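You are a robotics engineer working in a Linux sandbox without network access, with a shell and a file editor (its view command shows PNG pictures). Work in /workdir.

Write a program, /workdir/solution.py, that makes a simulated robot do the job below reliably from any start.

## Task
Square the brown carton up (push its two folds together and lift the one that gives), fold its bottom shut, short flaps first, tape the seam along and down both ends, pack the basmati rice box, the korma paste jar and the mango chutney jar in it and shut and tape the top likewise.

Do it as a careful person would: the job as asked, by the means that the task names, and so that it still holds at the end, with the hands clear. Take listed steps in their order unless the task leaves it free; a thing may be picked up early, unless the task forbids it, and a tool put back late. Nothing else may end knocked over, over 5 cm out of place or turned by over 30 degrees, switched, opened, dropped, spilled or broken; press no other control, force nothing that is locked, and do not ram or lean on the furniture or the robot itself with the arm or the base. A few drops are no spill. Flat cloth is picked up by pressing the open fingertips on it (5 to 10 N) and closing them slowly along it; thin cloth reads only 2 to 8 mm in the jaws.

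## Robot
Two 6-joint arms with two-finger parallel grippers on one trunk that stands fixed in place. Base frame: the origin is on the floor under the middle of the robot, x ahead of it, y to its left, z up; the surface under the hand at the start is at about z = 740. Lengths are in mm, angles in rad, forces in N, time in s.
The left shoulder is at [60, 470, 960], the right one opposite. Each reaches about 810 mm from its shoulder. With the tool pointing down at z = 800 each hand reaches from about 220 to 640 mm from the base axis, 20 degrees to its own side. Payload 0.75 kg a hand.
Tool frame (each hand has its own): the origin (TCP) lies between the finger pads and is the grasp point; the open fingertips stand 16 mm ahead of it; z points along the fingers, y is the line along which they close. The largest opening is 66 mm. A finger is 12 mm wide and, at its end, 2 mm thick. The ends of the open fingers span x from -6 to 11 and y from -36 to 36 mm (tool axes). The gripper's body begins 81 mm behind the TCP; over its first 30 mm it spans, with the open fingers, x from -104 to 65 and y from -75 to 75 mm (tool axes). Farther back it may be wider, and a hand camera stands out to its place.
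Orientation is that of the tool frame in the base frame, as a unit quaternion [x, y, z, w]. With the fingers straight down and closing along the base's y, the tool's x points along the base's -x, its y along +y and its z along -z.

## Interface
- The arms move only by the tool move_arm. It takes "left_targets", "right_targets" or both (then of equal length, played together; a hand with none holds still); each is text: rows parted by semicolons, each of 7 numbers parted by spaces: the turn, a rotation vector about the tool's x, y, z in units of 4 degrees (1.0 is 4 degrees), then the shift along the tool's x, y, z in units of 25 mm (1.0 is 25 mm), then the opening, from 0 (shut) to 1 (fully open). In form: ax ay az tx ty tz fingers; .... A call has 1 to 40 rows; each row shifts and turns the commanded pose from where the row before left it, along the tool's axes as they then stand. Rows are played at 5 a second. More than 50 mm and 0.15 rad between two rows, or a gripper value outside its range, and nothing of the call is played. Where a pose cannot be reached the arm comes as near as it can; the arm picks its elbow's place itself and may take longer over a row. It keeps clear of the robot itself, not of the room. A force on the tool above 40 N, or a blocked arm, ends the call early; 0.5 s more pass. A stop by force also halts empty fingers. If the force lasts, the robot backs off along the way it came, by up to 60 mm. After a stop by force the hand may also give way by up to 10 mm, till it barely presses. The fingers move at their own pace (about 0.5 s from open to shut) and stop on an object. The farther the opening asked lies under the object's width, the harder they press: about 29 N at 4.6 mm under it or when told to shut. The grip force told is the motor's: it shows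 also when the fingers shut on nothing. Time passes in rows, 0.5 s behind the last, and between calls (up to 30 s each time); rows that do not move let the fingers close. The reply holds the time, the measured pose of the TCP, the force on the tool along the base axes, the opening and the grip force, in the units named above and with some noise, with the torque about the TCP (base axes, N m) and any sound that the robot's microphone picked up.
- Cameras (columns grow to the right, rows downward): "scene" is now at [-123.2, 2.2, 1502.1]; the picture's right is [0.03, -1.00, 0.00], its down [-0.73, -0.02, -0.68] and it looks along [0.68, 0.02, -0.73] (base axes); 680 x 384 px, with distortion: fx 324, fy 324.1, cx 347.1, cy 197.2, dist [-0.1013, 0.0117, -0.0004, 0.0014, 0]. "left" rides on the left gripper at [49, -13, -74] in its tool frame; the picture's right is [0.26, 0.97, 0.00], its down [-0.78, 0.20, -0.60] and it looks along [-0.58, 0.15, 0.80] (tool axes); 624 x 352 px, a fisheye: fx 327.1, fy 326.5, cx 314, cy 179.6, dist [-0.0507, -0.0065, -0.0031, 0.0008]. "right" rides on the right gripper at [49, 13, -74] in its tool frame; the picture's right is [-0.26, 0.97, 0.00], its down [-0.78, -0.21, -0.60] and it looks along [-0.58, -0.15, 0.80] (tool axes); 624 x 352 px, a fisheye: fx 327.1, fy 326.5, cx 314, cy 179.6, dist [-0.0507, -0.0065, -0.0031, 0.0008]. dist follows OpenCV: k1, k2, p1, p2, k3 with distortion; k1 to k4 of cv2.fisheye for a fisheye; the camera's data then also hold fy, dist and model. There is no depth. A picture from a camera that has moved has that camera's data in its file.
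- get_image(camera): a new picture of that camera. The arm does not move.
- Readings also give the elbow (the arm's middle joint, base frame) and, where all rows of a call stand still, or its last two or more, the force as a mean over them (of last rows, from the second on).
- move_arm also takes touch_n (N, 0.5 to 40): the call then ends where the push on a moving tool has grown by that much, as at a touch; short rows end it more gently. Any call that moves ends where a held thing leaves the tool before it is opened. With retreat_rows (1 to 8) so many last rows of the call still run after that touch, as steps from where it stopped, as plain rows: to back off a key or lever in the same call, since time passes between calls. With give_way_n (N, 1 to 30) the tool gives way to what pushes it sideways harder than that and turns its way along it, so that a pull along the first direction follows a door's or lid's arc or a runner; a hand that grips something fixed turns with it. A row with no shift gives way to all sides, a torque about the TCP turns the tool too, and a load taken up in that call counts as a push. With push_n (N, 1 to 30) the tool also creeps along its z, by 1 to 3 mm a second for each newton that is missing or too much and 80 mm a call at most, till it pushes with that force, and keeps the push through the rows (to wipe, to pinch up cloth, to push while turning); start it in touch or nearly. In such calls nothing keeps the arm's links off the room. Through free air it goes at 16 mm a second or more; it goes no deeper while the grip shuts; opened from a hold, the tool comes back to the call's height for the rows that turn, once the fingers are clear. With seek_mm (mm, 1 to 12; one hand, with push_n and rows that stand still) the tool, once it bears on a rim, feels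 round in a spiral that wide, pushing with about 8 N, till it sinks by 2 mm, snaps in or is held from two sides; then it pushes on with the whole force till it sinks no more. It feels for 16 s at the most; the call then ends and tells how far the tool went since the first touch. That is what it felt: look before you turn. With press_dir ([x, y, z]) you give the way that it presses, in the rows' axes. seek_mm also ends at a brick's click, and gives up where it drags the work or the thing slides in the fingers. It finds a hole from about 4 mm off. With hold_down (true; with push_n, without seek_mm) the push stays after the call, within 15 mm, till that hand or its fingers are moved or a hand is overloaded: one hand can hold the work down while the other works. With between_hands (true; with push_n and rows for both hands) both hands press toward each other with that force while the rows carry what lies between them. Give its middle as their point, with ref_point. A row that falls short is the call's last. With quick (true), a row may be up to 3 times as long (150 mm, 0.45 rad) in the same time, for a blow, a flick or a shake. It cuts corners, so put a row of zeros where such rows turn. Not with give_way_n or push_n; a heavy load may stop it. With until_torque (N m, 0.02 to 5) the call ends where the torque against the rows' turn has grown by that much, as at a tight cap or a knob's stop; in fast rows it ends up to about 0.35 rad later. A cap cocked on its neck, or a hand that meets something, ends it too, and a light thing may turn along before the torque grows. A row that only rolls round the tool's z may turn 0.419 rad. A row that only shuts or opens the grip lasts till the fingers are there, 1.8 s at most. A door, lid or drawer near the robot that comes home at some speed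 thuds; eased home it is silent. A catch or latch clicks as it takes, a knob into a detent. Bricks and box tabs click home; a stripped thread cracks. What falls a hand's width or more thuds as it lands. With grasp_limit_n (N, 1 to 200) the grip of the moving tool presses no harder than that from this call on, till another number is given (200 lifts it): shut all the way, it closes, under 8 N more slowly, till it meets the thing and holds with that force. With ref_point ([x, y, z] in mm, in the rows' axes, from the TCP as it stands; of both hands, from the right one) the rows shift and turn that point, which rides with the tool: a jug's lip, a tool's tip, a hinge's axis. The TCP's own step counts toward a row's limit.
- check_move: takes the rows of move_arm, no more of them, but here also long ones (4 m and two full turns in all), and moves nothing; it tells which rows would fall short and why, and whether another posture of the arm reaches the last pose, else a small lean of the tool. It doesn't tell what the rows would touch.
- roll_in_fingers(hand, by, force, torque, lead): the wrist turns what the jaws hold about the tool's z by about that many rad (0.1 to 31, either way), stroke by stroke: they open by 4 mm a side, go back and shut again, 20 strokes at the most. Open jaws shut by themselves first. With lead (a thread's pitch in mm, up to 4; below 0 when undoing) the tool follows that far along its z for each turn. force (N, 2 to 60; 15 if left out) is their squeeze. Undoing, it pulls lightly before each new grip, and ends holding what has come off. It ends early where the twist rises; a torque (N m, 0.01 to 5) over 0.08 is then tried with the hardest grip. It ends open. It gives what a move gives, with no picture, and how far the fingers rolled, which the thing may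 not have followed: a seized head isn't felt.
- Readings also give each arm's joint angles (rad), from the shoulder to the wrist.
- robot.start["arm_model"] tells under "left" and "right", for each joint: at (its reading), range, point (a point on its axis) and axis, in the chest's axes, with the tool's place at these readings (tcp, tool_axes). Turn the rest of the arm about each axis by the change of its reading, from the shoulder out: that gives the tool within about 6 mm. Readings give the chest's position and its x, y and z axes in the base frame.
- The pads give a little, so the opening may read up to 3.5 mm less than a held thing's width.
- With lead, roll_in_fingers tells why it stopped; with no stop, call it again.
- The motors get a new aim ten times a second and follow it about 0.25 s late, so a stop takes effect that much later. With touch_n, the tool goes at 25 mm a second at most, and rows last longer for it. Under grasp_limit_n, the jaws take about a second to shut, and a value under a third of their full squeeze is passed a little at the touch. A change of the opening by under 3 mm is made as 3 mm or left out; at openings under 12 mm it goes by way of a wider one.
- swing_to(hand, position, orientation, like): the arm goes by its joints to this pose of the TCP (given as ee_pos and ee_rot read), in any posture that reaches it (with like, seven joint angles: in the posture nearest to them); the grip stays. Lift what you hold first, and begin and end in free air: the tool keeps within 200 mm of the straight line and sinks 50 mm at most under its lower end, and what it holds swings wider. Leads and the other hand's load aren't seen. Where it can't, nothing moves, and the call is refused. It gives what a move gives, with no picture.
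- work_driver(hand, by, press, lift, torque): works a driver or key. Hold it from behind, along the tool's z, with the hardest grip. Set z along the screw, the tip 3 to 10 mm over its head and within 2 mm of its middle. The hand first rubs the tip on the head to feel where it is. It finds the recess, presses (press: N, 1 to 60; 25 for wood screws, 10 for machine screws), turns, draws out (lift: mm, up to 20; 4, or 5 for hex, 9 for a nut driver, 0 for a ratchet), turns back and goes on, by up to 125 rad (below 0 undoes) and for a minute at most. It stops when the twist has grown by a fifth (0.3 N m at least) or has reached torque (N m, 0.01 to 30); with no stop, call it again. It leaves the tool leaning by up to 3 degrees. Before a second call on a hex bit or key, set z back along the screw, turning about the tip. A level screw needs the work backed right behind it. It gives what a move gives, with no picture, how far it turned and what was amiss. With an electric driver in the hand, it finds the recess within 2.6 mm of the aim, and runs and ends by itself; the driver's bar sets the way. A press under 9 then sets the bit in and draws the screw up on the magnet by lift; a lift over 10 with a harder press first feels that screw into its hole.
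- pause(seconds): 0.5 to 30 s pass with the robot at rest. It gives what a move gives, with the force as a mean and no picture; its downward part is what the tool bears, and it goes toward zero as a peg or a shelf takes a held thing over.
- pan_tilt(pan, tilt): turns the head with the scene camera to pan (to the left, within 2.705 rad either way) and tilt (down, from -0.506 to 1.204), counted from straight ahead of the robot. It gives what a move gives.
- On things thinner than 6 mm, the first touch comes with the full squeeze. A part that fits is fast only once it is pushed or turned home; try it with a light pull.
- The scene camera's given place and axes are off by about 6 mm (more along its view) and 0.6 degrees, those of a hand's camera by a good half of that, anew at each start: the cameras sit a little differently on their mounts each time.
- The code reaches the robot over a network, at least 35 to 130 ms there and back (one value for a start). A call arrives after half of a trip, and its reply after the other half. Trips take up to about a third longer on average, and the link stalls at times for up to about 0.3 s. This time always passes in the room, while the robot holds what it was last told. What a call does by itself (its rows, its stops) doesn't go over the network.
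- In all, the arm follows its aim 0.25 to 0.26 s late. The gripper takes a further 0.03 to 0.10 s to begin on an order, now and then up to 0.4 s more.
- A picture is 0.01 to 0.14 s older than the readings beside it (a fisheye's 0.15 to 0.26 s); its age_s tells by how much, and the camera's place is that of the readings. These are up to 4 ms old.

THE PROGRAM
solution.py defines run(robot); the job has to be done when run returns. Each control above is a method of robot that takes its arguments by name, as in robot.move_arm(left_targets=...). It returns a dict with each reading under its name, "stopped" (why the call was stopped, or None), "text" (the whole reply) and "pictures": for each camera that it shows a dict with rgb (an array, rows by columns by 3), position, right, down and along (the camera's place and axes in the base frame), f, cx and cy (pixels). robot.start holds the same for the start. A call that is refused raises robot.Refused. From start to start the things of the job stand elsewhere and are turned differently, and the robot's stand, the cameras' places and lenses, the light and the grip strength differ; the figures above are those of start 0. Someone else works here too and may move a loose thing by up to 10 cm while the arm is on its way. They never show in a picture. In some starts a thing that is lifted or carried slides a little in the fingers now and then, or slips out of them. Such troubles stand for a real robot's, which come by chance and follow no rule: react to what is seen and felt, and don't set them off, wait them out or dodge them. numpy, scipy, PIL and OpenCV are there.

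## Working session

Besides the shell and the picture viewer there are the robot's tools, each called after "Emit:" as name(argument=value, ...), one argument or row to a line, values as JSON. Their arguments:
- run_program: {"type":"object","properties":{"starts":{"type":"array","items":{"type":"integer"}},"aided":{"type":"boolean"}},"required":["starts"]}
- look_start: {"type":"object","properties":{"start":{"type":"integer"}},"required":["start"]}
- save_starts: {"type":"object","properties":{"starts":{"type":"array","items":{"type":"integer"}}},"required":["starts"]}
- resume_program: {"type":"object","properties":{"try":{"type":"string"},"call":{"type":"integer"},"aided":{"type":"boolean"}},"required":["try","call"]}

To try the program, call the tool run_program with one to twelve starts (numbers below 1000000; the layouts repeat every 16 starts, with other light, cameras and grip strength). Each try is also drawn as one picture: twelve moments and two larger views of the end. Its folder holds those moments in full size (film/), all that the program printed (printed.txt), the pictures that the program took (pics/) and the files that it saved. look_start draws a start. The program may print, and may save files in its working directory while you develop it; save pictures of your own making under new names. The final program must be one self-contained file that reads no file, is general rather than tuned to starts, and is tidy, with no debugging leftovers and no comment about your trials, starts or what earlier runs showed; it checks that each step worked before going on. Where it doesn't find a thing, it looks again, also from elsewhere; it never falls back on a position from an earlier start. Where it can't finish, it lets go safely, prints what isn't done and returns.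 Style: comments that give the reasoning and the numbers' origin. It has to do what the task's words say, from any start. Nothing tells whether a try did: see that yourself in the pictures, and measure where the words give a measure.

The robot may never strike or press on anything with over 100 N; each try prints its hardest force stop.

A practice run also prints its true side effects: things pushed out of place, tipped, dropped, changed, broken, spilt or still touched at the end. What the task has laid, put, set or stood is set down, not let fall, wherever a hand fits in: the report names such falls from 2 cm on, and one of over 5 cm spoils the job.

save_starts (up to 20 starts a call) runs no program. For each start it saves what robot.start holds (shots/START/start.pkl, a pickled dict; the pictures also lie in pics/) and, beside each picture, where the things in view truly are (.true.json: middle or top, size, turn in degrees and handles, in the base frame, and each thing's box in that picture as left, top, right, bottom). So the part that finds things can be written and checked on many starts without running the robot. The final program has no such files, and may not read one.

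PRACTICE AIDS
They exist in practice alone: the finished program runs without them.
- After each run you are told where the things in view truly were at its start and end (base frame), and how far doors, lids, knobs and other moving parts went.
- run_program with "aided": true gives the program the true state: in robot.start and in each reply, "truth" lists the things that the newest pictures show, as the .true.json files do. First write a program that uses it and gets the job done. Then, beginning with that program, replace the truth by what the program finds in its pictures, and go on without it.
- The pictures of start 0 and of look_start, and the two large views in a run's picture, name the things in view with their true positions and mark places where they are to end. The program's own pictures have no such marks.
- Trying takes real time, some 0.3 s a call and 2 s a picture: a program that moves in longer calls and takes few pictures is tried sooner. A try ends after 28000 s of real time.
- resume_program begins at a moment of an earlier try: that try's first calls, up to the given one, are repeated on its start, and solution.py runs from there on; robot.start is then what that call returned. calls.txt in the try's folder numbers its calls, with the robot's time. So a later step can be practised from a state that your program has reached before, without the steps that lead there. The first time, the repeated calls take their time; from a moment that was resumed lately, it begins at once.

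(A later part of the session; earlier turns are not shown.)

```bash
cd /workdir && sed -n 420,900p src/e_job.py
```

```text
        Jaws that shut at a slant would press it flat again, so they tilt it about its far edge as they shut.
        """
        arms, frame, shear = self.arms, self.carton.frame, self.carton.shear
        length, height = 2 * HALF_WALL + FLAP + 50, 6 + 150 * sin(shear)

        def flap(tilt, up=0):
            return frame.at(-150 * cos(shear), HALF_WALL + FLAP - length * cos(tilt) + 0.5 * height * sin(tilt),
                            TABLE + length * sin(tilt) + height * cos(tilt) + up)

        before = pinching(frame, flap(0, 32) - 32 * frame.w, 50).gripping(1)
        arms.swing({"right": before.shifted(110 * Z)})
        arms.glide({"right": before}, step=20)
        self.confirm()
        self.expect(stance=BOTTOM_UP, frame=STANDING_AT, shear=shear + 6)
        arms.glide({"right": pinching(frame, flap(0, 7), 44)}, step=10, spin=3, rest=1)
        for tilt, pitch, opening in ((3, 42, 0.5), (10, 35, 0.3), (17, 28, 0.15), (22, 24, 0)):
            for _ in range(4):
                # The robot takes a flap that lies across the jaws for held, and for lost when it turns with them.
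                with suppress(Slip):
                    arms.glide({"right": pinching(frame, flap(tilt, 14), pitch).gripping(opening)},
                               step=8, spin=3, rest=0 if opening else 3)
                    break
        if arms.width("right") < 1.5:
            raise Setback("the bottom flap is not in the jaws")
        stand = STANDING_AT.at(-75 * cos(shear), 75 * sin(shear), HINGE[BOTTOM_UP] + 62)
        arms.glide({"right": [pinching(frame, flap(22, 75), 45), pinching(frame, flap(22, 105) + 15 * frame.w, 65),
                              pinching(STANDING_AT, stand + 50 * Z, 90)]}, step=15, spin=4, rest=1)
        arms.set_down({"right": stand[2] + 12})
        arms.let_go({"right": 0.45})
        arms.leave(["right"], TABLE + 300)

    def pinch_short_flaps(self, twist):
        """Takes both upper short flaps; gives the hands' poses for any place and shear of the carton."""
        arms, carton = self.arms, self.carton
        height = HINGE[carton.stance] - SHORT_DROP + 68
        # The inner fingers go down the middle of the wedge between a short flap and its long neighbour.
        slope = np.tan(np.radians(min(carton.shear, 45)))
        aside = np.clip(46 / slope - HALF_SHORT, 0, 38)
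        opening = np.clip((HALF_SHORT + aside) * slope, 32, 52) / OPENING

        def plain(frame, shear, s):
            jaws = heading(frame.psi + shear)
            return Pose(frame.at(s * HALF_LONG, 0, height) + aside * s * np.cross(jaws, Z), tool_axes(-Z, jaws))

        spin = both(lambda h, s: plain(carton.frame, carton.shear, s).axes.T
                    @ either_way(h, plain(carton.frame, carton.shear, s), twist).axes)

        def poses(frame, shear, up=0):
            def pose(h, s):
                p, axes, _ = plain(frame, shear, s)
                return within_reach(h, Pose(p + up * Z, axes @ spin[h]), axes[:, 1])
            return both(pose)

        hover = poses(carton.frame, carton.shear, 45)
        arms.come({h: pose.gripping(opening) for h, pose in hover.items()}, height + 45)
        self.confirm()
        arms.glide(poses(carton.frame, carton.shear), step=10, rest=1)
        arms.grip({h: 0 for h in HANDS})
        if min(map(arms.width, HANDS)) < 1.5:
            raise Setback("a short flap is not in the jaws")
        return poses

    def steer(self, poses):
        """Brings the pinched carton square to its place. The pads give in twist, so the eyes have the last word."""
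        aim, across = WORK, WORK.psi + 90
        for _ in range(4):
            self.arms.glide(poses(aim, across - aim.psi), step=8, spin=3, rest=1)
            frame = self.look_past_hands(frame=WORK, shear=90)
            if frame.near(WORK, 7, 2) and abs(self.carton.shear - 90.5) < 2.5:
                break
            aim = Frame(aim.c + WORK.c - frame.c, aim.psi + WORK.psi - frame.psi)
            across += WORK.psi + 90.5 - frame.psi - self.carton.shear

    def square(self):
        """Card springs back, so the corners are bent as far past square as they go."""
        poses = self.pinch_short_flaps(60)
        self.expect(frame=WORK, shear=85)
        halfway = Frame((STANDING_AT.c + WORK.c) / 2, WORK.psi / 2)
        ways = [poses(STANDING_AT, 90), poses(STANDING_AT, 146), poses(halfway, 146 - halfway.psi)]
        self.arms.glide({h: [way[h] for way in ways[:2]] for h in HANDS}, step=12, spin=4, rest=2)
        self.arms.glide(ways[2], step=12, spin=4)
        self.steer(poses)

    # --- flaps ---------------------------------------------------------------------------------

    # A fingertip's way round a short flap: the flap's angle, the radius, the hand's lean, the push in N.
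    FOLD_IN = ((20, 64, 20, 2), (40, 62, 20, 3), (55, 60, 20, 3))
    FOLD_DOWN = ((75, 59, 20, 1), (95, 58, 20))
    CREASE = ((120, 55, 14), (145, 50, 6), (165, 46, 0, -1), (190, 46, 0, -2))
    BACK_OUT = ((150, 46, 4), (115, 50, 12), (65, 52, 15))

    def fold_short_bottom(self):
        """Let go, the squared carton springs back by some 10 degrees, and then its short flaps jam on the long ones.

        So the left hand presses it on the table, while the outer one of the right fingers pushes
        the right flap far enough in to keep it square.
        """
        begun = max(self.carton.flaps[:2]) > 20
        if begun:
            self.slide_home(25, 8)
        else:
            self.square()
        arms, frame, high = self.arms, self.carton.frame, HINGE[BOTTOM_UP] + 120
        self.expect(shear=90, flaps=(86, 86, 0, 0, 0, 0, 0, 0))
        aside = frame.local(arms.aim["right"].p)[1]

        def way(hand, *stages, **more):
            return [on_short_flap(hand, frame, BOTTOM_UP, *stage, **more) for stage in stages]

        def by_outer_finger(*stages):
            poses = []
            for jaws, *stage in stages:
                pose, = way("right", stage, gap=3, aside=np.interp(stage[0], (40, 95), (aside, 0)) * frame.w)
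                inward = pose.axes[:, 1] * np.sign(pose.axes[:, 1] @ frame.u)
                poses.append(pose.shifted(jaws / 2 * inward).gripping(jaws / OPENING))
            return poses

        if begun:
            arms.come({h: way(h, (0, 64, 20), gap=48)[0] for h in HANDS}, high)
            arms.glide({h: way(h, *self.FOLD_IN, *self.FOLD_DOWN) for h in HANDS}, step=7, spin=4)
        else:
            arms.shift({"left": Z * (arms.measured("left").p[2] - 6 - arms.aim["left"].p[2])
                        + overreach("left", arms.aim["left"].p, -3 * frame.u),
                        "right": overreach("right", arms.aim["right"].p, 3 * frame.u)}, step=6, rest=1)
            arms.glide({"right": by_outer_finger((14, 8, 54, 2, 3, -90), (30, 20, 56, 8, 3, -100),
                                                 (45, 40, 57, 15, 3, -115), (45, 53, 56, 20, 3))}, step=7, spin=4, rest=1)
            arms.let_go({"left": 0.6})
            arms.glide({"left": arms.raised("left", high)}, step=14)
            # Once it is let go, the right flap's spring pushes the light carton some 25 mm toward the left hand.
            arms.come({"left": way("left", (0, 64, 20), gap=48)[0]}, high)
            arms.glide({"left": way("left", *self.FOLD_IN)}, step=7, rest=1)
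            arms.glide({"left": way("left", *self.FOLD_DOWN, (100, 57, 20)),
                        "right": by_outer_finger((45, 77, 57, 20, 1), (30, 95, 57, 20), (0, 100, 57, 20))},
                       step=7, spin=4, rest=2)
        arms.glide({h: way(h, *self.CREASE) for h in HANDS}, step=7, spin=4)
        # Let go at once, the flaps would spring up to 83 degrees and jam the long ones; held, the crease sets 7 more.
        arms.call("pause", seconds=30)
        arms.glide({h: way(h, *self.BACK_OUT) for h in HANDS}, step=8, spin=4)
        arms.leave(HANDS, high)

    def fold_long_bottom(self):
        """Both at once, so that the light carton stays; a flap that is folded already is pressed down first to hold it."""
        self.slide_home(25, 8)
        arms, frame = self.arms, self.carton.frame
        begun = [hand for hand, angle in zip(("right", "left"), self.carton.flaps[2:4]) if angle >= 25]
        arms.come(both(lambda h, s: on_long_flap(h, frame, BOTTOM_UP, 0, gap=30)), HINGE[BOTTOM_UP] + 115)
        self.confirm()
        self.expect(flaps=(90, 90, 48, 48, 0, 0, 0, 0))
        for hands, last in ((begun, 112), ([hand for hand in HANDS if hand not in begun], 100)):
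            if hands:
                arms.glide({h: [on_long_flap(h, frame, BOTTOM_UP, a) for a in (0, 20, 40, 60, 75, 90, last)] for h in hands},
                           step=7, rest=5)
        arms.glide(both(lambda h, s: on_long_flap(h, frame, BOTTOM_UP, 50, up=30)), step=10)
        arms.leave(HANDS, HINGE[BOTTOM_UP] + 105)

    def splay(self):
        """Bends the top flaps outward, short ones first, so that the gripper can reach down between them."""
        self.slide_home()
        arms = self.arms
        for pair, half, drop, most, lean, camera, flaps in (
                ("u", HALF_LONG, SHORT_DROP, 78, 14, -135, (-35, -35, *self.carton.flaps[6:])),
                ("w", HALF_SHORT, 0, 90, 18, 135, (-35, -35, -40, -40))):
            frame = self.look() if pair == "w" else self.carton.frame

            def way(*stages):
                return both(lambda h, s: [on_flap(h, frame, s * getattr(frame, pair), half, HINGE[UPRIGHT] - drop,
                                                  -angle, 54, lean, camera, gap=-gap) for angle, gap in stages])

            arms.come({h: poses[0] for h, poses in way((0, 16)).items()}, HINGE[UPRIGHT] + 120)
            self.expect(flaps=(90, 90, 90, 90, *flaps))
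            arms.glide(way(*[(angle, 5) for angle in np.linspace(15, most, 5)]), step=7, rest=3)
            arms.glide(way((most - 25, 12), (40, 12), (15, 12)), step=10)
            arms.leave(HANDS, HINGE[UPRIGHT] + 120)

    def fold_top(self):
        arms, frame = self.arms, self.carton.frame
        high = HINGE[UPRIGHT] + 120

        def short(hand, *stages, **more):
            aside = 22 * frame.w if hand == "left" else 0
            return [on_short_flap(hand, frame, UPRIGHT, *stage, aside=aside, **more) for stage in stages]

        arms.come({h: short(h, (-60, 83, 20), gap=0)[0] for h in HANDS}, high)
        self.confirm()
        self.expect(flaps=(90, 90, 90, 90, 90, 90, 50, 50))
        arms.glide({h: short(h, (-25, 64, 20), (-5, 64, 20), *self.FOLD_IN, *self.FOLD_DOWN) for h in HANDS}, step=7, spin=4)
        arms.glide({"left": short("left", *[(112, 52, 12)] * 4), "right": short("right", *self.CREASE)},
                   step=7, spin=4, rest=3)
        arms.glide({"right": short("right", *self.BACK_OUT)}, step=8, spin=4)
        for hand in ("right", "left"):
            arms.leave([hand], high)
            arms.come({hand: on_long_flap(hand, frame, UPRIGHT, -62, 86, gap=0)}, high)
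            arms.glide({hand: [on_long_flap(hand, frame, UPRIGHT, a) for a in (-22, -5, 20, 45, 70, 90, 102)]},
                       step=7, rest=3)
        arms.glide(both(lambda h, s: on_long_flap(h, frame, UPRIGHT, 50, up=30)), step=10)
        arms.leave(HANDS, high)

    # --- tape ----------------------------------------------------------------------------------

    def take_gun(self, gun):
        arms = self.arms

        def grip_on(gun):
            return Pose(gun.at(HANDLE_U, -50, TABLE + 28), turn(Z, gun.psi + 180) @ DOWN @ turn(Y, GUN_LEAN), 0.9)

        arms.swing({"right": grip_on(gun).shifted(200 * Z)})
        arms.glide({"right": grip_on(gun).shifted(60 * Z)}, step=20, rest=1)
        home = self.gun_home = self.gun_home or gun
        back = grip_on(home).p - grip_on(gun).p, turn(Z, home.psi - gun.psi)
        gun = self.eyes.gun_under_hand(gun)
        grip = grip_on(gun)
        self.gun_moved = True
        # One fingertip ends only 13 mm from the roll, so the hand comes down farther back.
        arms.glide({"right": grip.shifted(45 * Z - 16 * gun.w)}, step=8, rest=1)
        arms.settle({"right": grip.p - 16 * gun.w})
        low = arms.aim["right"].shifted(-45 * Z)
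        arms.glide({"right": [low, low.shifted(16 * gun.w)]}, step=10, rest=1)
        arms.grip({"right": 0})
        if not 17 < arms.width("right") < 27:
            raise Setback("the tape gun's handle is not in the jaws")
        self.gun_rest = Pose(arms.measured("right").p + back[0], back[1] @ grip.axes)
        self.roller = ROLLER
        arms.shift({"right": 200 * Z}, step=12)

    def put_gun_back(self):
        arms, rest = self.arms, self.gun_rest
        arms.swing({"right": rest.shifted(200 * Z)}, step=25, spin=6)
        arms.glide({"right": rest.shifted(30 * Z)}, step=12, rest=1)
        arms.settle({"right": rest.p})
        arms.set_down({"right": rest.p[2]})
        arms.grip({"right": 0.8})
        self.gun_rest = None
        arms.shift({"right": 150 * Z}, step=15)
        arms.put_at("right", HOME["right"])

    def tidy_gun(self):
        """The gun shifts in the jaws at work and may slip out of them: it is set right if it lies far off."""
        gun = self.eyes.gun()
        if gun.near(self.gun_home, 32, 18):
            self.gun_moved = False
        else:
            self.take_gun(gun)
            self.put_gun_back()

    def gun_pose(self, frame, u, w, z, tilt):
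        """The hand's pose for a place of the roller, the gun's nose tilted from straight down toward the left end."""
        nose = -Z * cos(tilt) + frame.u * sin(tilt)
        axes = tool_axes(frame.w, np.cross(frame.w, nose)) @ turn(Y, GUN_LEAN)
        return self.gun_in_reach(frame, Pose(frame.at(u, w, z) - axes @ self.roller, axes))

    def gun_in_reach(self, frame, pose):
        return within_reach("right", pose, frame.u, FULL_STRETCH - 4, self.roller)

    def roller_at(self, frame):
        pose = self.arms.measured("right")
        return frame.local(pose.p + pose.axes @ self.roller)

    def roll(self, frame, u=0, w=0, z=0, tilt=0, yaw=0, push=0, step=5, rest=0):
        """Shifts the roller and turns the gun about it; with push, pressing down with so many N all the way."""
        arms, aim = self.arms, self.arms.aim["right"]
        goal = aim.turned(aim.axes @ ROLLER_AXLE, tilt, self.roller).turned(Z, yaw, self.roller)
        goal = self.gun_in_reach(frame, goal.shifted(u * frame.u + w * frame.w + z * Z))
        pressing = dict(push_n=push, press_dir=(-aim.axes[2]).tolist()) if push else {}
        arms.glide({"right": goal}, step=step, spin=3, rest=rest, **pressing)
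        if push:
            # The robot has crept by an untold way; the push takes an aim some 8 mm under the hand.
            arms.aim["right"] = arms.aim["right"].shifted(Z * (arms.measured("right").p[2] - 8 - goal.p[2]))

    def roller_on_end(self, frame, end, push):
        """Pressed on an end wall (1: left, -1: right), the gun swings in the jaws.

        Gives the roller's true w and z, and how much farther the hand must aim to press with push N. The
        hand's lag behind its aim, less 4 mm for friction, is a surer gauge of that than the force's reading.
        """
        hand, aim = self.arms.measured("right").p, self.arms.aim["right"].p
        lag = end * frame.u @ (hand - aim) - 4
        u, w, z = self.roller_at(frame)
        lever = vec(u, w, z) - frame.local(hand)
        swung = np.clip(HALF_LONG + CARD + ROLLER_RADIUS - end * u, 0, max(0, 0.75 * lag))
        return w, z - end * swung * lever[0] / lever[2], frame.u @ overreach("right", hand, push * frame.u) - lag

    def press_on_end(self, frame, end, push):
        gap = end * self.roller_at(frame)[0] - HALF_LONG - CARD - ROLLER_RADIUS
        for more in (gap, 3, 3):
            missing = self.roller_on_end(frame, end, push)[2]
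            if missing > 2:
                self.roll(frame, u=-end * (missing + more), step=4)

    def roll_on_end(self, frame, end, push, height):
        w, z, missing = self.roller_on_end(frame, end, push)
        if end * (z - height) > 3:
            self.roll(frame, u=-end * min(4, missing), w=-0.3 * w, z=height - z, step=4)

    def tape_up_right_end(self, frame, top):
        """The gun lays tape only while its nose is less than 70 degrees from square to the card.

        As it swings in the jaws, it also twists and would bear on its side plate, so it is turned the other way.
        Tape that has stuck is heard ripping off the roll; till then, the roller begins again and presses harder.
        """
        arms = self.arms
        arms.swing({"right": self.gun_pose(frame, -175, -60, top + 20, 25)}, step=25, spin=6)
        arms.glide({"right": self.gun_pose(frame, -175, 0, top - 5, 25)}, step=12, rest=1)
        self.roller = self.eyes.roller(self.roller, frame.u)
        self.roll(frame, *(vec(-145, 0, top - TAPE_DOWN + 16) - self.roller_at(frame)), tilt=13, yaw=-TWIST, step=8, rest=1)
        ready = arms.aim["right"]
        for push in (7, 9, 11):
            self.press_on_end(frame, -1, push)
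            self.roll_on_end(frame, -1, push, top - 28)
            if arms.heard("rip"):
                break
            arms.glide({"right": ready}, step=8, rest=1)
        else:
            raise Setback("the tape does not stick to the right end")
        self.roll_on_end(frame, -1, push, top - 16)
        # Eased off first, or the arm would spring so far over the edge that the tape tears.
        for u, z, yaw in ((-102, 4, 0), (-95, 22, TWIST)):
            aim = arms.aim["right"]
            self.roll(frame, u=u - frame.local(aim.p + aim.axes @ self.roller)[0], tilt=-14, yaw=yaw,
                      z=top + z - self.roller_at(frame)[2])
        self.roll(frame, z=-8, push=4, step=3, rest=6)

    def tape_along_top(self, frame, top, *stops):
        self.roller = self.eyes.roller(self.roller, Z, (top + ROLLER_RADIUS) * Z)
        for stop in stops:
            u, w, _ = self.roller_at(frame)
            self.roll(frame, u=stop - u, w=-0.7 * w, push=3.5, step=6)
            if self.roller_at(frame)[2] < top:
                raise Setback("the roller sinks between the flaps")

    def tape_down_left_end(self, frame, top):
        """The gun is tilted in the air, so far that its blade clears the wall. Drawn off upward, it cuts the tape."""
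        arms = self.arms
        self.roll(frame, z=25, rest=1)
        self.roll(frame, u=12, tilt=-39)
        self.roll(frame, u=12, tilt=-39, rest=1)
        self.roll(frame, *(vec(144, 0, top - 4) - self.roller_at(frame)), step=8, rest=1)
        # With the tilt, the error of the readings shifts the roller along the gun, but hardly across it.
        self.roller = self.eyes.roller(self.roller, arms.aim["right"].axes[:, 1])
        self.roll(frame, *(vec(138, 0, top - 4) - self.roller_at(frame)), rest=1)
        # At 7 N the carton, now held off its middle, would turn away.
        self.press_on_end(frame, 1, 5)
        for depth in (40, TAPE_DOWN, TAPE_DOWN):
            self.roll_on_end(frame, 1, 5, top - depth)
        self.roll(frame, u=15 + frame.u @ (arms.measured("right").p - arms.aim["right"].p), z=10, rest=1)
        arms.glide({"right": [arms.aim["right"].turned(frame.w, 12 * k).shifted(36 * k * Z) for k in range(1, 5)]}, spin=3, rest=1)
        arms.put_at("right", arms.measured("right"))
        arms.glide({"right": [self.gun_pose(frame, 170, 0, top + 70, -10), self.gun_pose(frame, 60, -150, top + 80, 0)]},
                   step=18)

    def hold_seam(self, top):
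        """The open left fingers press one long flap down each, and draw them together.

        The flaps' edges stand 37 mm apart and the fingertips only 68, so the hand's own camera centers them.
        """
        arms = self.arms

        def over(frame):
            return fingers_at("left", frame.at(72, 0, top + 75), frame.u, 30, 0, grip=1)

        arms.come({"left": over(self.carton.frame)}, top + 100)
        self.confirm()
        arms.settle({"left": over(self.eyes.carton_under_hand("left", self.carton)).p})
        arms.shift({"left": -82 * Z}, step=8, rest=1)
        arms.grip({"left": 44 / OPENING})
        if arms.width("left") > 50:
            raise Setback("a flap stands between the left fingers")

    def tape(self):
        """One strip, from the right end to the left one, while the left hand holds the flaps and the carton down."""
        self.slide_home()
        arms, gun, top = self.arms, self.eyes.gun(), HINGE[self.carton.stance] + 2
        self.hold_seam(top)
        self.expect(flaps=SHUT[self.carton.stance])
        frame = self.eyes.carton_by_hands(self.expected).frame
        self.take_gun(gun)
        self.tape_up_right_end(frame, top)
        self.tape_along_top(frame, top, -45, 15)
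        # The tape now holds the flaps, and the left hand moves out of the roller's way.
        arms.shift({"left": 45 * Z}, step=12)
        beside = fingers_at("left", frame.at(45, 52, top + 35), frame.w, 45, 0, grip=1)
        arms.glide({"left": beside}, step=12, spin=5, rest=1)
        arms.settle({"left": beside.p})
        arms.shift({"left": -47 * Z}, step=8, rest=1)
        frame = self.eyes.carton_by_hands(self.expected).frame
        self.tape_along_top(frame, top, 60, 104)
        self.tape_down_left_end(frame, top)
        arms.leave(["left"], top + 100)
        self.put_gun_back()

    def note_tape(self):
        self.carton = self.expected = self.carton._replace(flaps=SHUT[self.carton.stance])
        self.taped.append(self.carton.stance)

    def taping_step(self):
        """The strip is good if it covers the seam and runs 36 mm, a third of the wall, or more down both ends."""
        seam, *ends = self.eyes.tape_on(self.carton)
        return self.note_tape if seam > 0.95 and min(ends) >= 36 else self.tape

    # --- turning over --------------------------------------------------------------------------

    def take_by_the_ends(self, w, z):
        """Squeezes the end walls between two fingertips, 17 mm of overreach giving about 10 N.

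        Gives a function that moves the fingertips through stages of frame, w, z and gap from the walls.
        """
        arms, frame = self.arms, self.carton.frame

        def poses(frame, w, z, gap=-17):
            return both(lambda h, s: fingers_at(h, frame.at(s * (HALF_LONG + CARD + gap), w, z),
                                                frame.u if s > 0 else -unit(frame.u + 0.5 * frame.w),
                                                35, -90 if s > 0 else 180))

        hover = poses(frame, w, z, 22)
        arms.come(hover, HINGE[self.carton.stance] + 100)
        arms.settle({h: pose.p for h, pose in hover.items()}, weights=(1, 1, 1), within=7)
        self.confirm()
        offset = {h: arms.aim[h].p - hover[h].p for h in HANDS}

        def through(*stages, **options):
            ways = [poses(*stage) for stage in stages]
            arms.glide({h: [way[h].shifted(offset[h]) for way in ways] for h in HANDS}, **options)

        through((frame, w, z), step=5, rest=2)
        return through

    def slide_home(self, mm=14, degrees=4):
        """Slides the carton back to its place when the work has pushed it so far off."""
        for _ in range(3):
            frame = self.carton.frame
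            if frame.near(WORK, mm, degrees):
                return
            z = HINGE[self.carton.stance] - 22
            through = self.take_by_the_ends(0, z)
            self.expect(frame=WORK)
            through((WORK, 4, z), step=6, spin=2, rest=1)
            through((WORK, 4, z, 25), step=7)
            self.arms.leave(HANDS, HINGE[self.carton.stance] + 100)
            self.look()

    def tip_over(self):
        frame, w, z = self.carton.frame, -60, TABLE + 113
        through = self.take_by_the_ends(w, z)
        self.expect(stance=ON_SIDE, frame=Frame(WORK.at(0, 35, 0), WORK.psi))
        through(*[(frame, w + dw, z + dz) for dw, dz in ((2, 15), (7, 30), (20, 50), (45, 72), (75, 85))], step=5, rest=2)
        through((WORK, 10, TABLE + 105 - w), (WORK, 10, TABLE + 78 - w), step=7, spin=2, rest=1)
        through((WORK, 10, TABLE + 80 - w, 25), step=8)
        self.arms.leave(HANDS, TABLE + 230)

    def set_upright(self):
        arms, frame = self.arms, self.carton.frame

        def pose(frame, w, z, pitch):
            p, axes, _ = pinching(frame, frame.at(0, w, z), pitch, -22)
            return within_reach("right", Pose(p, axes @ turn(Z, 180)), axes[:, 1])

        before = pose(frame, -HALF_WALL - 105, 912, 40).gripping(1)
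        arms.swing({"right": pose(frame, -HALF_WALL - 110, 1000, 45).gripping(1)})
        arms.glide({"right": before}, step=20, rest=1)
        arms.settle({"right": before.p}, weights=(1, 1, 1))
        self.confirm()
        self.expect(stance=UPRIGHT, frame=WORK)
        arms.shift({"right": 48 * frame.w - 12 * Z}, step=10, rest=1)
        arms.grip({"right": 0})
        if arms.width("right") < 1.5:
            raise Setback("the top flap is not in the jaws")
        arms.glide({"right": [pose(frame, -HALF_WALL - 50, 950, 58), pose(frame, -HALF_WALL - 15, 1005, 80),
                              pose(WORK, -45, 1015, 88)]}, step=10, spin=4, rest=2)
        arms.glide({"right": [pose(WORK, w, z, pitch) for w, z, pitch in
                              ((-35, 980, 88), (16, 960, 88), (55, 930, 85), (77, 903, 82))]}, step=8, rest=1)
        arms.let_go({"right": 0.6})
        arms.leave(["right"], TABLE + 220)


def run(robot):
    job = Job(robot)
    try:
        job.work()
    except (GiveUp, Setback) as reason:
        job.stand_back()
        print(f"Stopped: {reason}. Not done: {', '.join(job.to_do())}.")
```

```bash
cd /workdir && cat src/b_arms.py src/c_model.py
```

```text
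# ------------------------------------------------------------------------------------------------
# The arms
# ------------------------------------------------------------------------------------------------

# Sizes from robot.start["arm_model"]. The upper arm is cranked by 60 mm over its 300 mm.
SHOULDER = {h: vec(60, 470 * SIDE[h], 960) for h in HANDS}
UPPER_ARM, FOREARM, WRIST_TO_TCP = 305.9, 300.0, 199.7
CRANK = np.degrees(np.arctan2(60, 300))
JOINT_LOW = vec(-172, -102, 4, -172, -103, -173)
JOINT_HIGH = vec(172, 69.5, 176, 172, 124, 173)
# From shoulder to wrist. A straighter arm magnifies its joints' friction till the robot stops it for force.
STRETCH, FULL_STRETCH = 575, 597
TIP = 16             # the fingertips stand this far ahead of the TCP
OPENING = 66
DOWN = tool_axes(-Z, Y)


class Pose(namedtuple("Pose", "p axes grip", defaults=[None])):
    """The TCP's place, the tool's axes and the opening (0 to 1; None leaves it as it is)."""

    def shifted(self, step):
        return self._replace(p=self.p + step)

    def turned(self, axis, degrees, pivot=np.zeros(3)):
        """Turned about a point that is given in the tool's axes."""
        axes = turn(axis, degrees) @ self.axes
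        return Pose(self.p + (self.axes - axes) @ pivot, axes, self.grip)

    def gripping(self, grip):
        return self._replace(grip=grip)


# Straight ahead of each shoulder the arms hide nothing of the work from the head's camera.
HOME = {h: Pose(vec(300, 470 * SIDE[h], 1060), DOWN) for h in HANDS}


def stretch(hand, pose):
    return norm(pose.p - WRIST_TO_TCP * pose.axes[:, 2] - SHOULDER[hand])


def joints_for(hand, pose, limit=FULL_STRETCH):
    """Waist, shoulder, elbow, roll, pitch and twist for a pose, with the elbow up; None if too far."""
    d = pose.p - WRIST_TO_TCP * pose.axes[:, 2] - SHOULDER[hand]
    length = norm(d)
    if length > limit:
        return None
    ahead = unit(level(d))
    side = np.cross(Z, ahead)
    rise = np.arctan2(d[2], d @ ahead) + np.arccos(
        min(1, (UPPER_ARM ** 2 + length ** 2 - FOREARM ** 2) / (2 * UPPER_ARM * length)))
    fore = unit(d - UPPER_ARM * (ahead * np.cos(rise) + Z * np.sin(rise)))
    shoulder = 90 - np.degrees(rise) - CRANK
    elbow = 90 - np.degrees(np.arctan2(fore[2], fore @ ahead)) - shoulder
    _, y, z = pose.axes.T
    up = np.cross(fore, side)
    roll = np.arctan2(z @ side, -(z @ up))
    hinge = side * np.cos(roll) + up * np.sin(roll)
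    pitch = np.arccos(np.clip(fore @ z, -1, 1))
    twist = np.arctan2(np.cross(hinge, y) @ z, hinge @ y)
    return vec(bearing(ahead), shoulder, elbow, *np.degrees([roll, pitch, twist]))


def pose_for(hand, joints):
    waist, shoulder, elbow, roll, pitch, twist = joints
    ahead, side = heading(waist), heading(waist + 90)
    upper = ahead * sin(shoulder + CRANK) + Z * cos(shoulder + CRANK)
    fore = ahead * sin(shoulder + elbow) + Z * cos(shoulder + elbow)
    up = np.cross(fore, side)
    z = fore * cos(pitch) + (side * sin(roll) - up * cos(roll)) * sin(pitch)
    hinge = side * cos(roll) + up * sin(roll)
    y = hinge * cos(twist) + np.cross(z, hinge) * sin(twist)
    return Pose(SHOULDER[hand] + UPPER_ARM * upper + FOREARM * fore + WRIST_TO_TCP * z, tool_axes(z, y))


def bent(hand, pose, angles):
    """The pose that the arm takes when each of its joints turns by a further angle."""
    return pose_for(hand, joints_for(hand, pose, np.inf) + angles).gripping(pose.grip)


def within_reach(hand, pose, axis=None, limit=STRETCH, pivot=np.zeros(3)):
    """The pose, leaned (about the given axis, else toward the shoulder) till the arm reaches it."""
    if axis is None:
        axis = np.cross(pose.axes[:, 2], SHOULDER[hand] - pose.p)
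    for degrees in range(60):
        leaned = min((pose.turned(axis, sign * degrees, pivot) for sign in (1, -1)),
                     key=lambda option: stretch(hand, option))
        if stretch(hand, leaned) <= limit and joints_for(hand, leaned)[1] <= 66:
            return leaned
    raise Setback(f"the {hand} hand cannot reach {pose.p.round()}")


def either_way(hand, pose, twist):
    """The jaws grip alike after half a turn: the way round that leaves the last joint nearer to twist."""
    def miss(option):
        return abs(joints_for(hand, within_reach(hand, option))[5] - twist)
    return min((pose, pose._replace(axes=pose.axes @ turn(Z, 180))), key=miss)


def fingers_at(hand, tip, outward, lean, camera, grip=0):
    """Fingertips at a point, the wrist leaned outward, the hand's camera turned from there by so many degrees."""
    x = turn(Z, camera) @ outward
    axes = turn(np.cross(Z, outward), lean) @ tool_axes(-Z, np.cross(-Z, x))
    return within_reach(hand, Pose(tip - TIP * axes[:, 2], axes, grip))


def overreach(hand, point, force):
    """How far beyond a point the soft arm must aim to push on it with a force (N).

    The waist gives about 0.75 degrees per N m and shoulder and elbow a third of that; along the
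    arm only the wrist gives.
    """
    out = level(point - SHOULDER[hand])
    lever = out @ out / 1000
    ahead = unit(out)
    side = np.cross(Z, ahead)
    return (side * (force @ side) * (0.013 * lever + 0.3) + ahead * (force @ ahead) * 0.3
            + Z * force[2] * (0.0045 * lever + 0.2))


class Arms:
    """Moves the arms by absolute poses. The robot takes steps from its last aim, so that is kept here.

    Each joint truly stands some degrees from its reading. All poses outside this class are true ones.
    """

    def __init__(self, robot):
        self.robot, self.reply = robot, robot.start
        self.offsets = {h: np.zeros(6) for h in HANDS}
        self.aim = {h: self.measured(h).gripping(min(1, self.width(h) / OPENING)) for h in HANDS}

    def call(self, control, **arguments):
        try:
            reply = getattr(self.robot, control)(**arguments)
        except self.robot.Refused as refusal:
            raise Setback(f"{control} was refused: {refusal}") from None
        if "left_ee_pos" in reply:
            self.reply = reply
        return reply

    def reading(self, hand):
        return Pose(vec(*self.reply[hand + "_ee_pos"]), Rotation.from_quat(self.reply[hand + "_ee_rot"]).as_matrix())

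    def measured(self, hand):
        return bent(hand, self.reading(hand), self.offsets[hand])

    def as_read(self, hand, pose):
        return bent(hand, pose, -self.offsets[hand])

    def width(self, hand):
        return self.reply[hand + "_width"]

    def holds(self, hand):
        return self.aim[hand].grip == 0 and self.width(hand) > 1.5

    def force(self, hand):
        return vec(*self.reply[hand + "_contact_force"])

    def heard(self, sound):
        return sound in (self.reply.get("heard") or "")

    def play(self, paths, **options):
        """Plays a pose a row for each hand. A call that ends early is a setback."""
        for hand, path in paths.items():
            joints = [joints_for(hand, pose) for pose in path]
            if any(q is None or (q < JOINT_LOW).any() or (q > JOINT_HIGH).any() for q in joints):
                raise Setback(f"the {hand} arm cannot follow its way to {path[-1].p.round()}")
        for first in range(0, max(map(len, paths.values())), 40):
            rows = {}
            for hand, path in paths.items():
                lines = []
                for pose in path[first:first + 40]:
                    pose = pose.gripping(self.aim[hand].grip if pose.grip is None else pose.grip)
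                    start, end = self.as_read(hand, self.aim[hand]), self.as_read(hand, pose)
                    spin = np.degrees(Rotation.from_matrix(start.axes.T @ end.axes).as_rotvec()) / 4
                    shift = start.axes.T @ (end.p - start.p) / 25
                    lines.append(" ".join(f"{n:.4f}" for n in (*spin, *shift, pose.grip)))
                    self.aim[hand] = pose
                rows[hand + "_targets"] = ";".join(lines)
            reply = self.call("move_arm", **rows, **options)
            if reply["stopped"] or "out of reach" in reply["text"] or "clear of" in reply["text"]:
                for hand in paths:
                    self.aim[hand] = self.measured(hand).gripping(self.aim[hand].grip)
                why = reply["stopped"] or "an arm fell short of its way"
                raise Slip(why) if "left the tool" in why else Setback(why)

    def glide(self, ways, step=30, spin=6, rest=0, **options):
        """Straight lines through each hand's pose or poses, the hands abreast, at most step mm and spin degrees a row."""
        ways = {h: [way] if isinstance(way, Pose) else way for h, way in ways.items()}
        paths = {h: [self.aim[h]] for h in ways}
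        for goals in zip(*ways.values()):
            legs = [(paths[h][-1], goal) for h, goal in zip(ways, goals)]
            count = int(np.ceil(max(max(norm(b.p - a.p) / step, angle_between(a.axes, b.axes) / spin, 1)
                                    for a, b in legs)))
            for hand, (a, b) in zip(ways, legs):
                swing = Rotation.from_matrix(a.axes.T @ b.axes).as_rotvec()
                paths[hand] += [Pose(a.p + (b.p - a.p) * t, a.axes @ Rotation.from_rotvec(swing * t).as_matrix(), b.grip)
                                for t in np.arange(1, count + 1) / count]
        self.play({h: path[1:] + path[-1:] * rest for h, path in paths.items()}, **options)

    def shift(self, steps, **options):
        self.glide({h: self.aim[h].shifted(step) for h, step in steps.items()}, **options)

    def raised(self, hand, height):
        """The hand's aim, straight up to at least this height, leaned if the arm needs that."""
        return within_reach(hand, self.aim[hand].shifted(Z * max(0, height - self.aim[hand].p[2])))

    def grip(self, openings):
        """Four still rows let the fingers get there."""
        self.glide({h: self.aim[h].gripping(opening) for h, opening in openings.items()}, rest=3)

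    def let_go(self, openings):
        """Takes the sideways strain out of the arms first, or they would spring off and take a light thing along."""
        self.glide({h: [self.aim[h].shifted(level(self.measured(h).p - self.aim[h].p)).gripping(grip)
                        for grip in (self.aim[h].grip, opening)] for h, opening in openings.items()}, rest=3)

    def swing(self, goals, step=42, spin=7.5):
        """Through free air by the joints, which takes a long turn of the tool the way round that the wrist allows."""
        ends = {h: (joints_for(h, self.aim[h]), joints_for(h, goal)) for h, goal in goals.items()}
        if any(q is None for pair in ends.values() for q in pair):
            raise Setback("a pose is out of reach")
        count = 1
        while True:
            paths = {h: [pose_for(h, a + (b - a) * t).gripping(goals[h].grip) for t in np.linspace(0, 1, count + 1)]
                     for h, (a, b) in ends.items()}
            if all(norm(b.p - a.p) < step and angle_between(a.axes, b.axes) < spin
                   for path in paths.values() for a, b in zip(path, path[1:])):
                return self.play({h: path[1:] for h, path in paths.items()})
            count += 1 + count // 6

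    def put_at(self, hand, pose):
        """The robot's own joint move. Its aim is absolute, so it also mends ours after stops and pushes."""
        goal, sign = self.as_read(hand, pose), -SIDE[hand]
        waist, shoulder, elbow, roll, pitch, twist = np.radians(joints_for(hand, goal, np.inf))
        self.call("swing_to", hand=hand, position=goal.p.tolist(),
                  orientation=Rotation.from_matrix(goal.axes).as_quat().tolist(),
                  like=[float(q) for q in (sign * waist, shoulder, 0, elbow, sign * roll, pitch, sign * twist)])
        self.aim[hand] = pose.gripping(self.aim[hand].grip)

    def settle(self, points, weights=(1, 1, 0), within=5):
        """Weight and friction leave the tool off its aim: move the aim by the miss. Friction swallows less than 5 mm."""
        for _ in range(2):
            misses = {h: (point - self.measured(h).p) * weights for h, point in points.items()}
            misses = {h: miss for h, miss in misses.items() if norm(miss) > within}
            if not misses:
                return
            self.shift(misses, step=8, rest=1)

    def set_down(self, heights):
        """Lowers hands, expected to meet the table at those readings, till they stop following their aim."""
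        self.shift({h: Z * min(0, z + 9 - self.measured(h).p[2]) for h, z in heights.items()}, step=8, rest=1)
        sinking = list(heights)
        free = {h: self.force(h)[2] for h in heights}
        for _ in range(11):
            before = {h: self.measured(h).p[2] for h in sinking}
            self.shift({h: -4 * Z for h in sinking}, rest=1)
            borne = {h: self.force(h)[2] - max(free[h], 4) for h in sinking}
            # Well above the table, a hand that stands still is more likely held by its joints' friction.
            sinking = [h for h in sinking if (borne[h] < 14 if before[h] > heights[h] + 13
                                              else borne[h] < 5 and before[h] - self.measured(h).p[2] > 1.5)]
            if not sinking:
                return
        raise Setback(f"the {sinking[0]} hand does not come down where the table should be")

    @staticmethod
    def aside(hand, pose, height):
        """A pose over the work and nearer to the hand's shoulder, where the tool can turn clear of the other hand."""
        p = pose.p + 110 * unit(level(SHOULDER[hand] - pose.p))
        return within_reach(hand, pose._replace(p=vec(p[0], p[1], max(p[2], height))))

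    def come(self, goals, height):
        """From home to poses over the work, whose highest part the fingertips clear at the given height."""
        self.swing({h: self.aside(h, goal, height) for h, goal in goals.items()})
        self.glide({h: [within_reach(h, goal.shifted(Z * max(0, height - goal.p[2]))), goal]
                    for h, goal in goals.items()}, step=25, rest=1)

    def leave(self, hands, height):
        """Straight up to the given height, aside and home."""
        ways = {}
        for hand in hands:
            over = self.raised(hand, height)
            ways[hand] = [over, self.aside(hand, over, height)]
        self.glide(ways, step=20)
        for hand in hands:
            self.put_at(hand, HOME[hand])


# ------------------------------------------------------------------------------------------------
# The things of the job, as measured
# ------------------------------------------------------------------------------------------------

HALF_LONG, HALF_SHORT, CARD = 110, 75, 3.5     # half the carton's inside, and the card's thickness
HALF_WALL, FLAP = 51, 76
SHORT_DROP = 4                                 # the short flaps hinge one card's thickness under the long ones
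LYING, BOTTOM_UP, ON_SIDE, UPRIGHT = "lying", "bottom up", "on its side", "upright"
# Height of the upper long flaps' hinges: on its open top flaps, and on its shut bottom.
HINGE = {BOTTOM_UP: TABLE + 177, UPRIGHT: TABLE + 105}
SHUT = {BOTTOM_UP: (90,) * 4 + (0,) * 4, UPRIGHT: (90,) * 8}


class Carton(namedtuple("Carton", "stance frame shear flaps")):
    """Shear is the angle at the left fold: 2 when flat, 90 when square.

    Flaps are the bottom's left, right, front and back, then the top's: 0 in line with the wall,
    90 shut. The frame is at the middle of the lowest wall when lying, else at the carton's middle.
    """


Good = namedtuple("Good", "p yaw")
RICE, KORMA, MANGO = "rice box", "korma jar", "mango jar"
GOODS = (RICE, KORMA, MANGO)
RICE_HALF, JAR_RADIUS, LID_RADIUS, GOOD_TOP = (52.5, 23), 27, 22, TABLE + 66


def discs(name, middle, yaw):
    """Middles of the jar-sized discs that cover a thing: the rice box counts as three in a row."""
    return [middle + along * heading(yaw) for along in ((-32, 0, 32) if name == RICE else (0,))]


# The tape gun lies on its side; in its frame, w runs from the handle toward the roller.
HANDLE_U, HANDLE_W, HANDLE_HALF, HANDLE_TOP = -17, (-156, -30), 11, TABLE + 44
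ROLL = (10, 38)                                # (u, w) of the roll's axle
# The right hand holds the handle with its fingers leaned toward the roller, which is then here in the tool's axes.
GUN_LEAN = 45
ROLLER, ROLLER_AXLE, ROLLER_RADIUS = turn(Y, -GUN_LEAN) @ vec(176, 42, 12), turn(Y, -GUN_LEAN) @ Z, 13
TWIST = 7                                      # of the gun in the jaws, pressed on a wall
TAPE_DOWN = 52                                 # the roller's way down each end; the tape reaches some 15 mm farther
```

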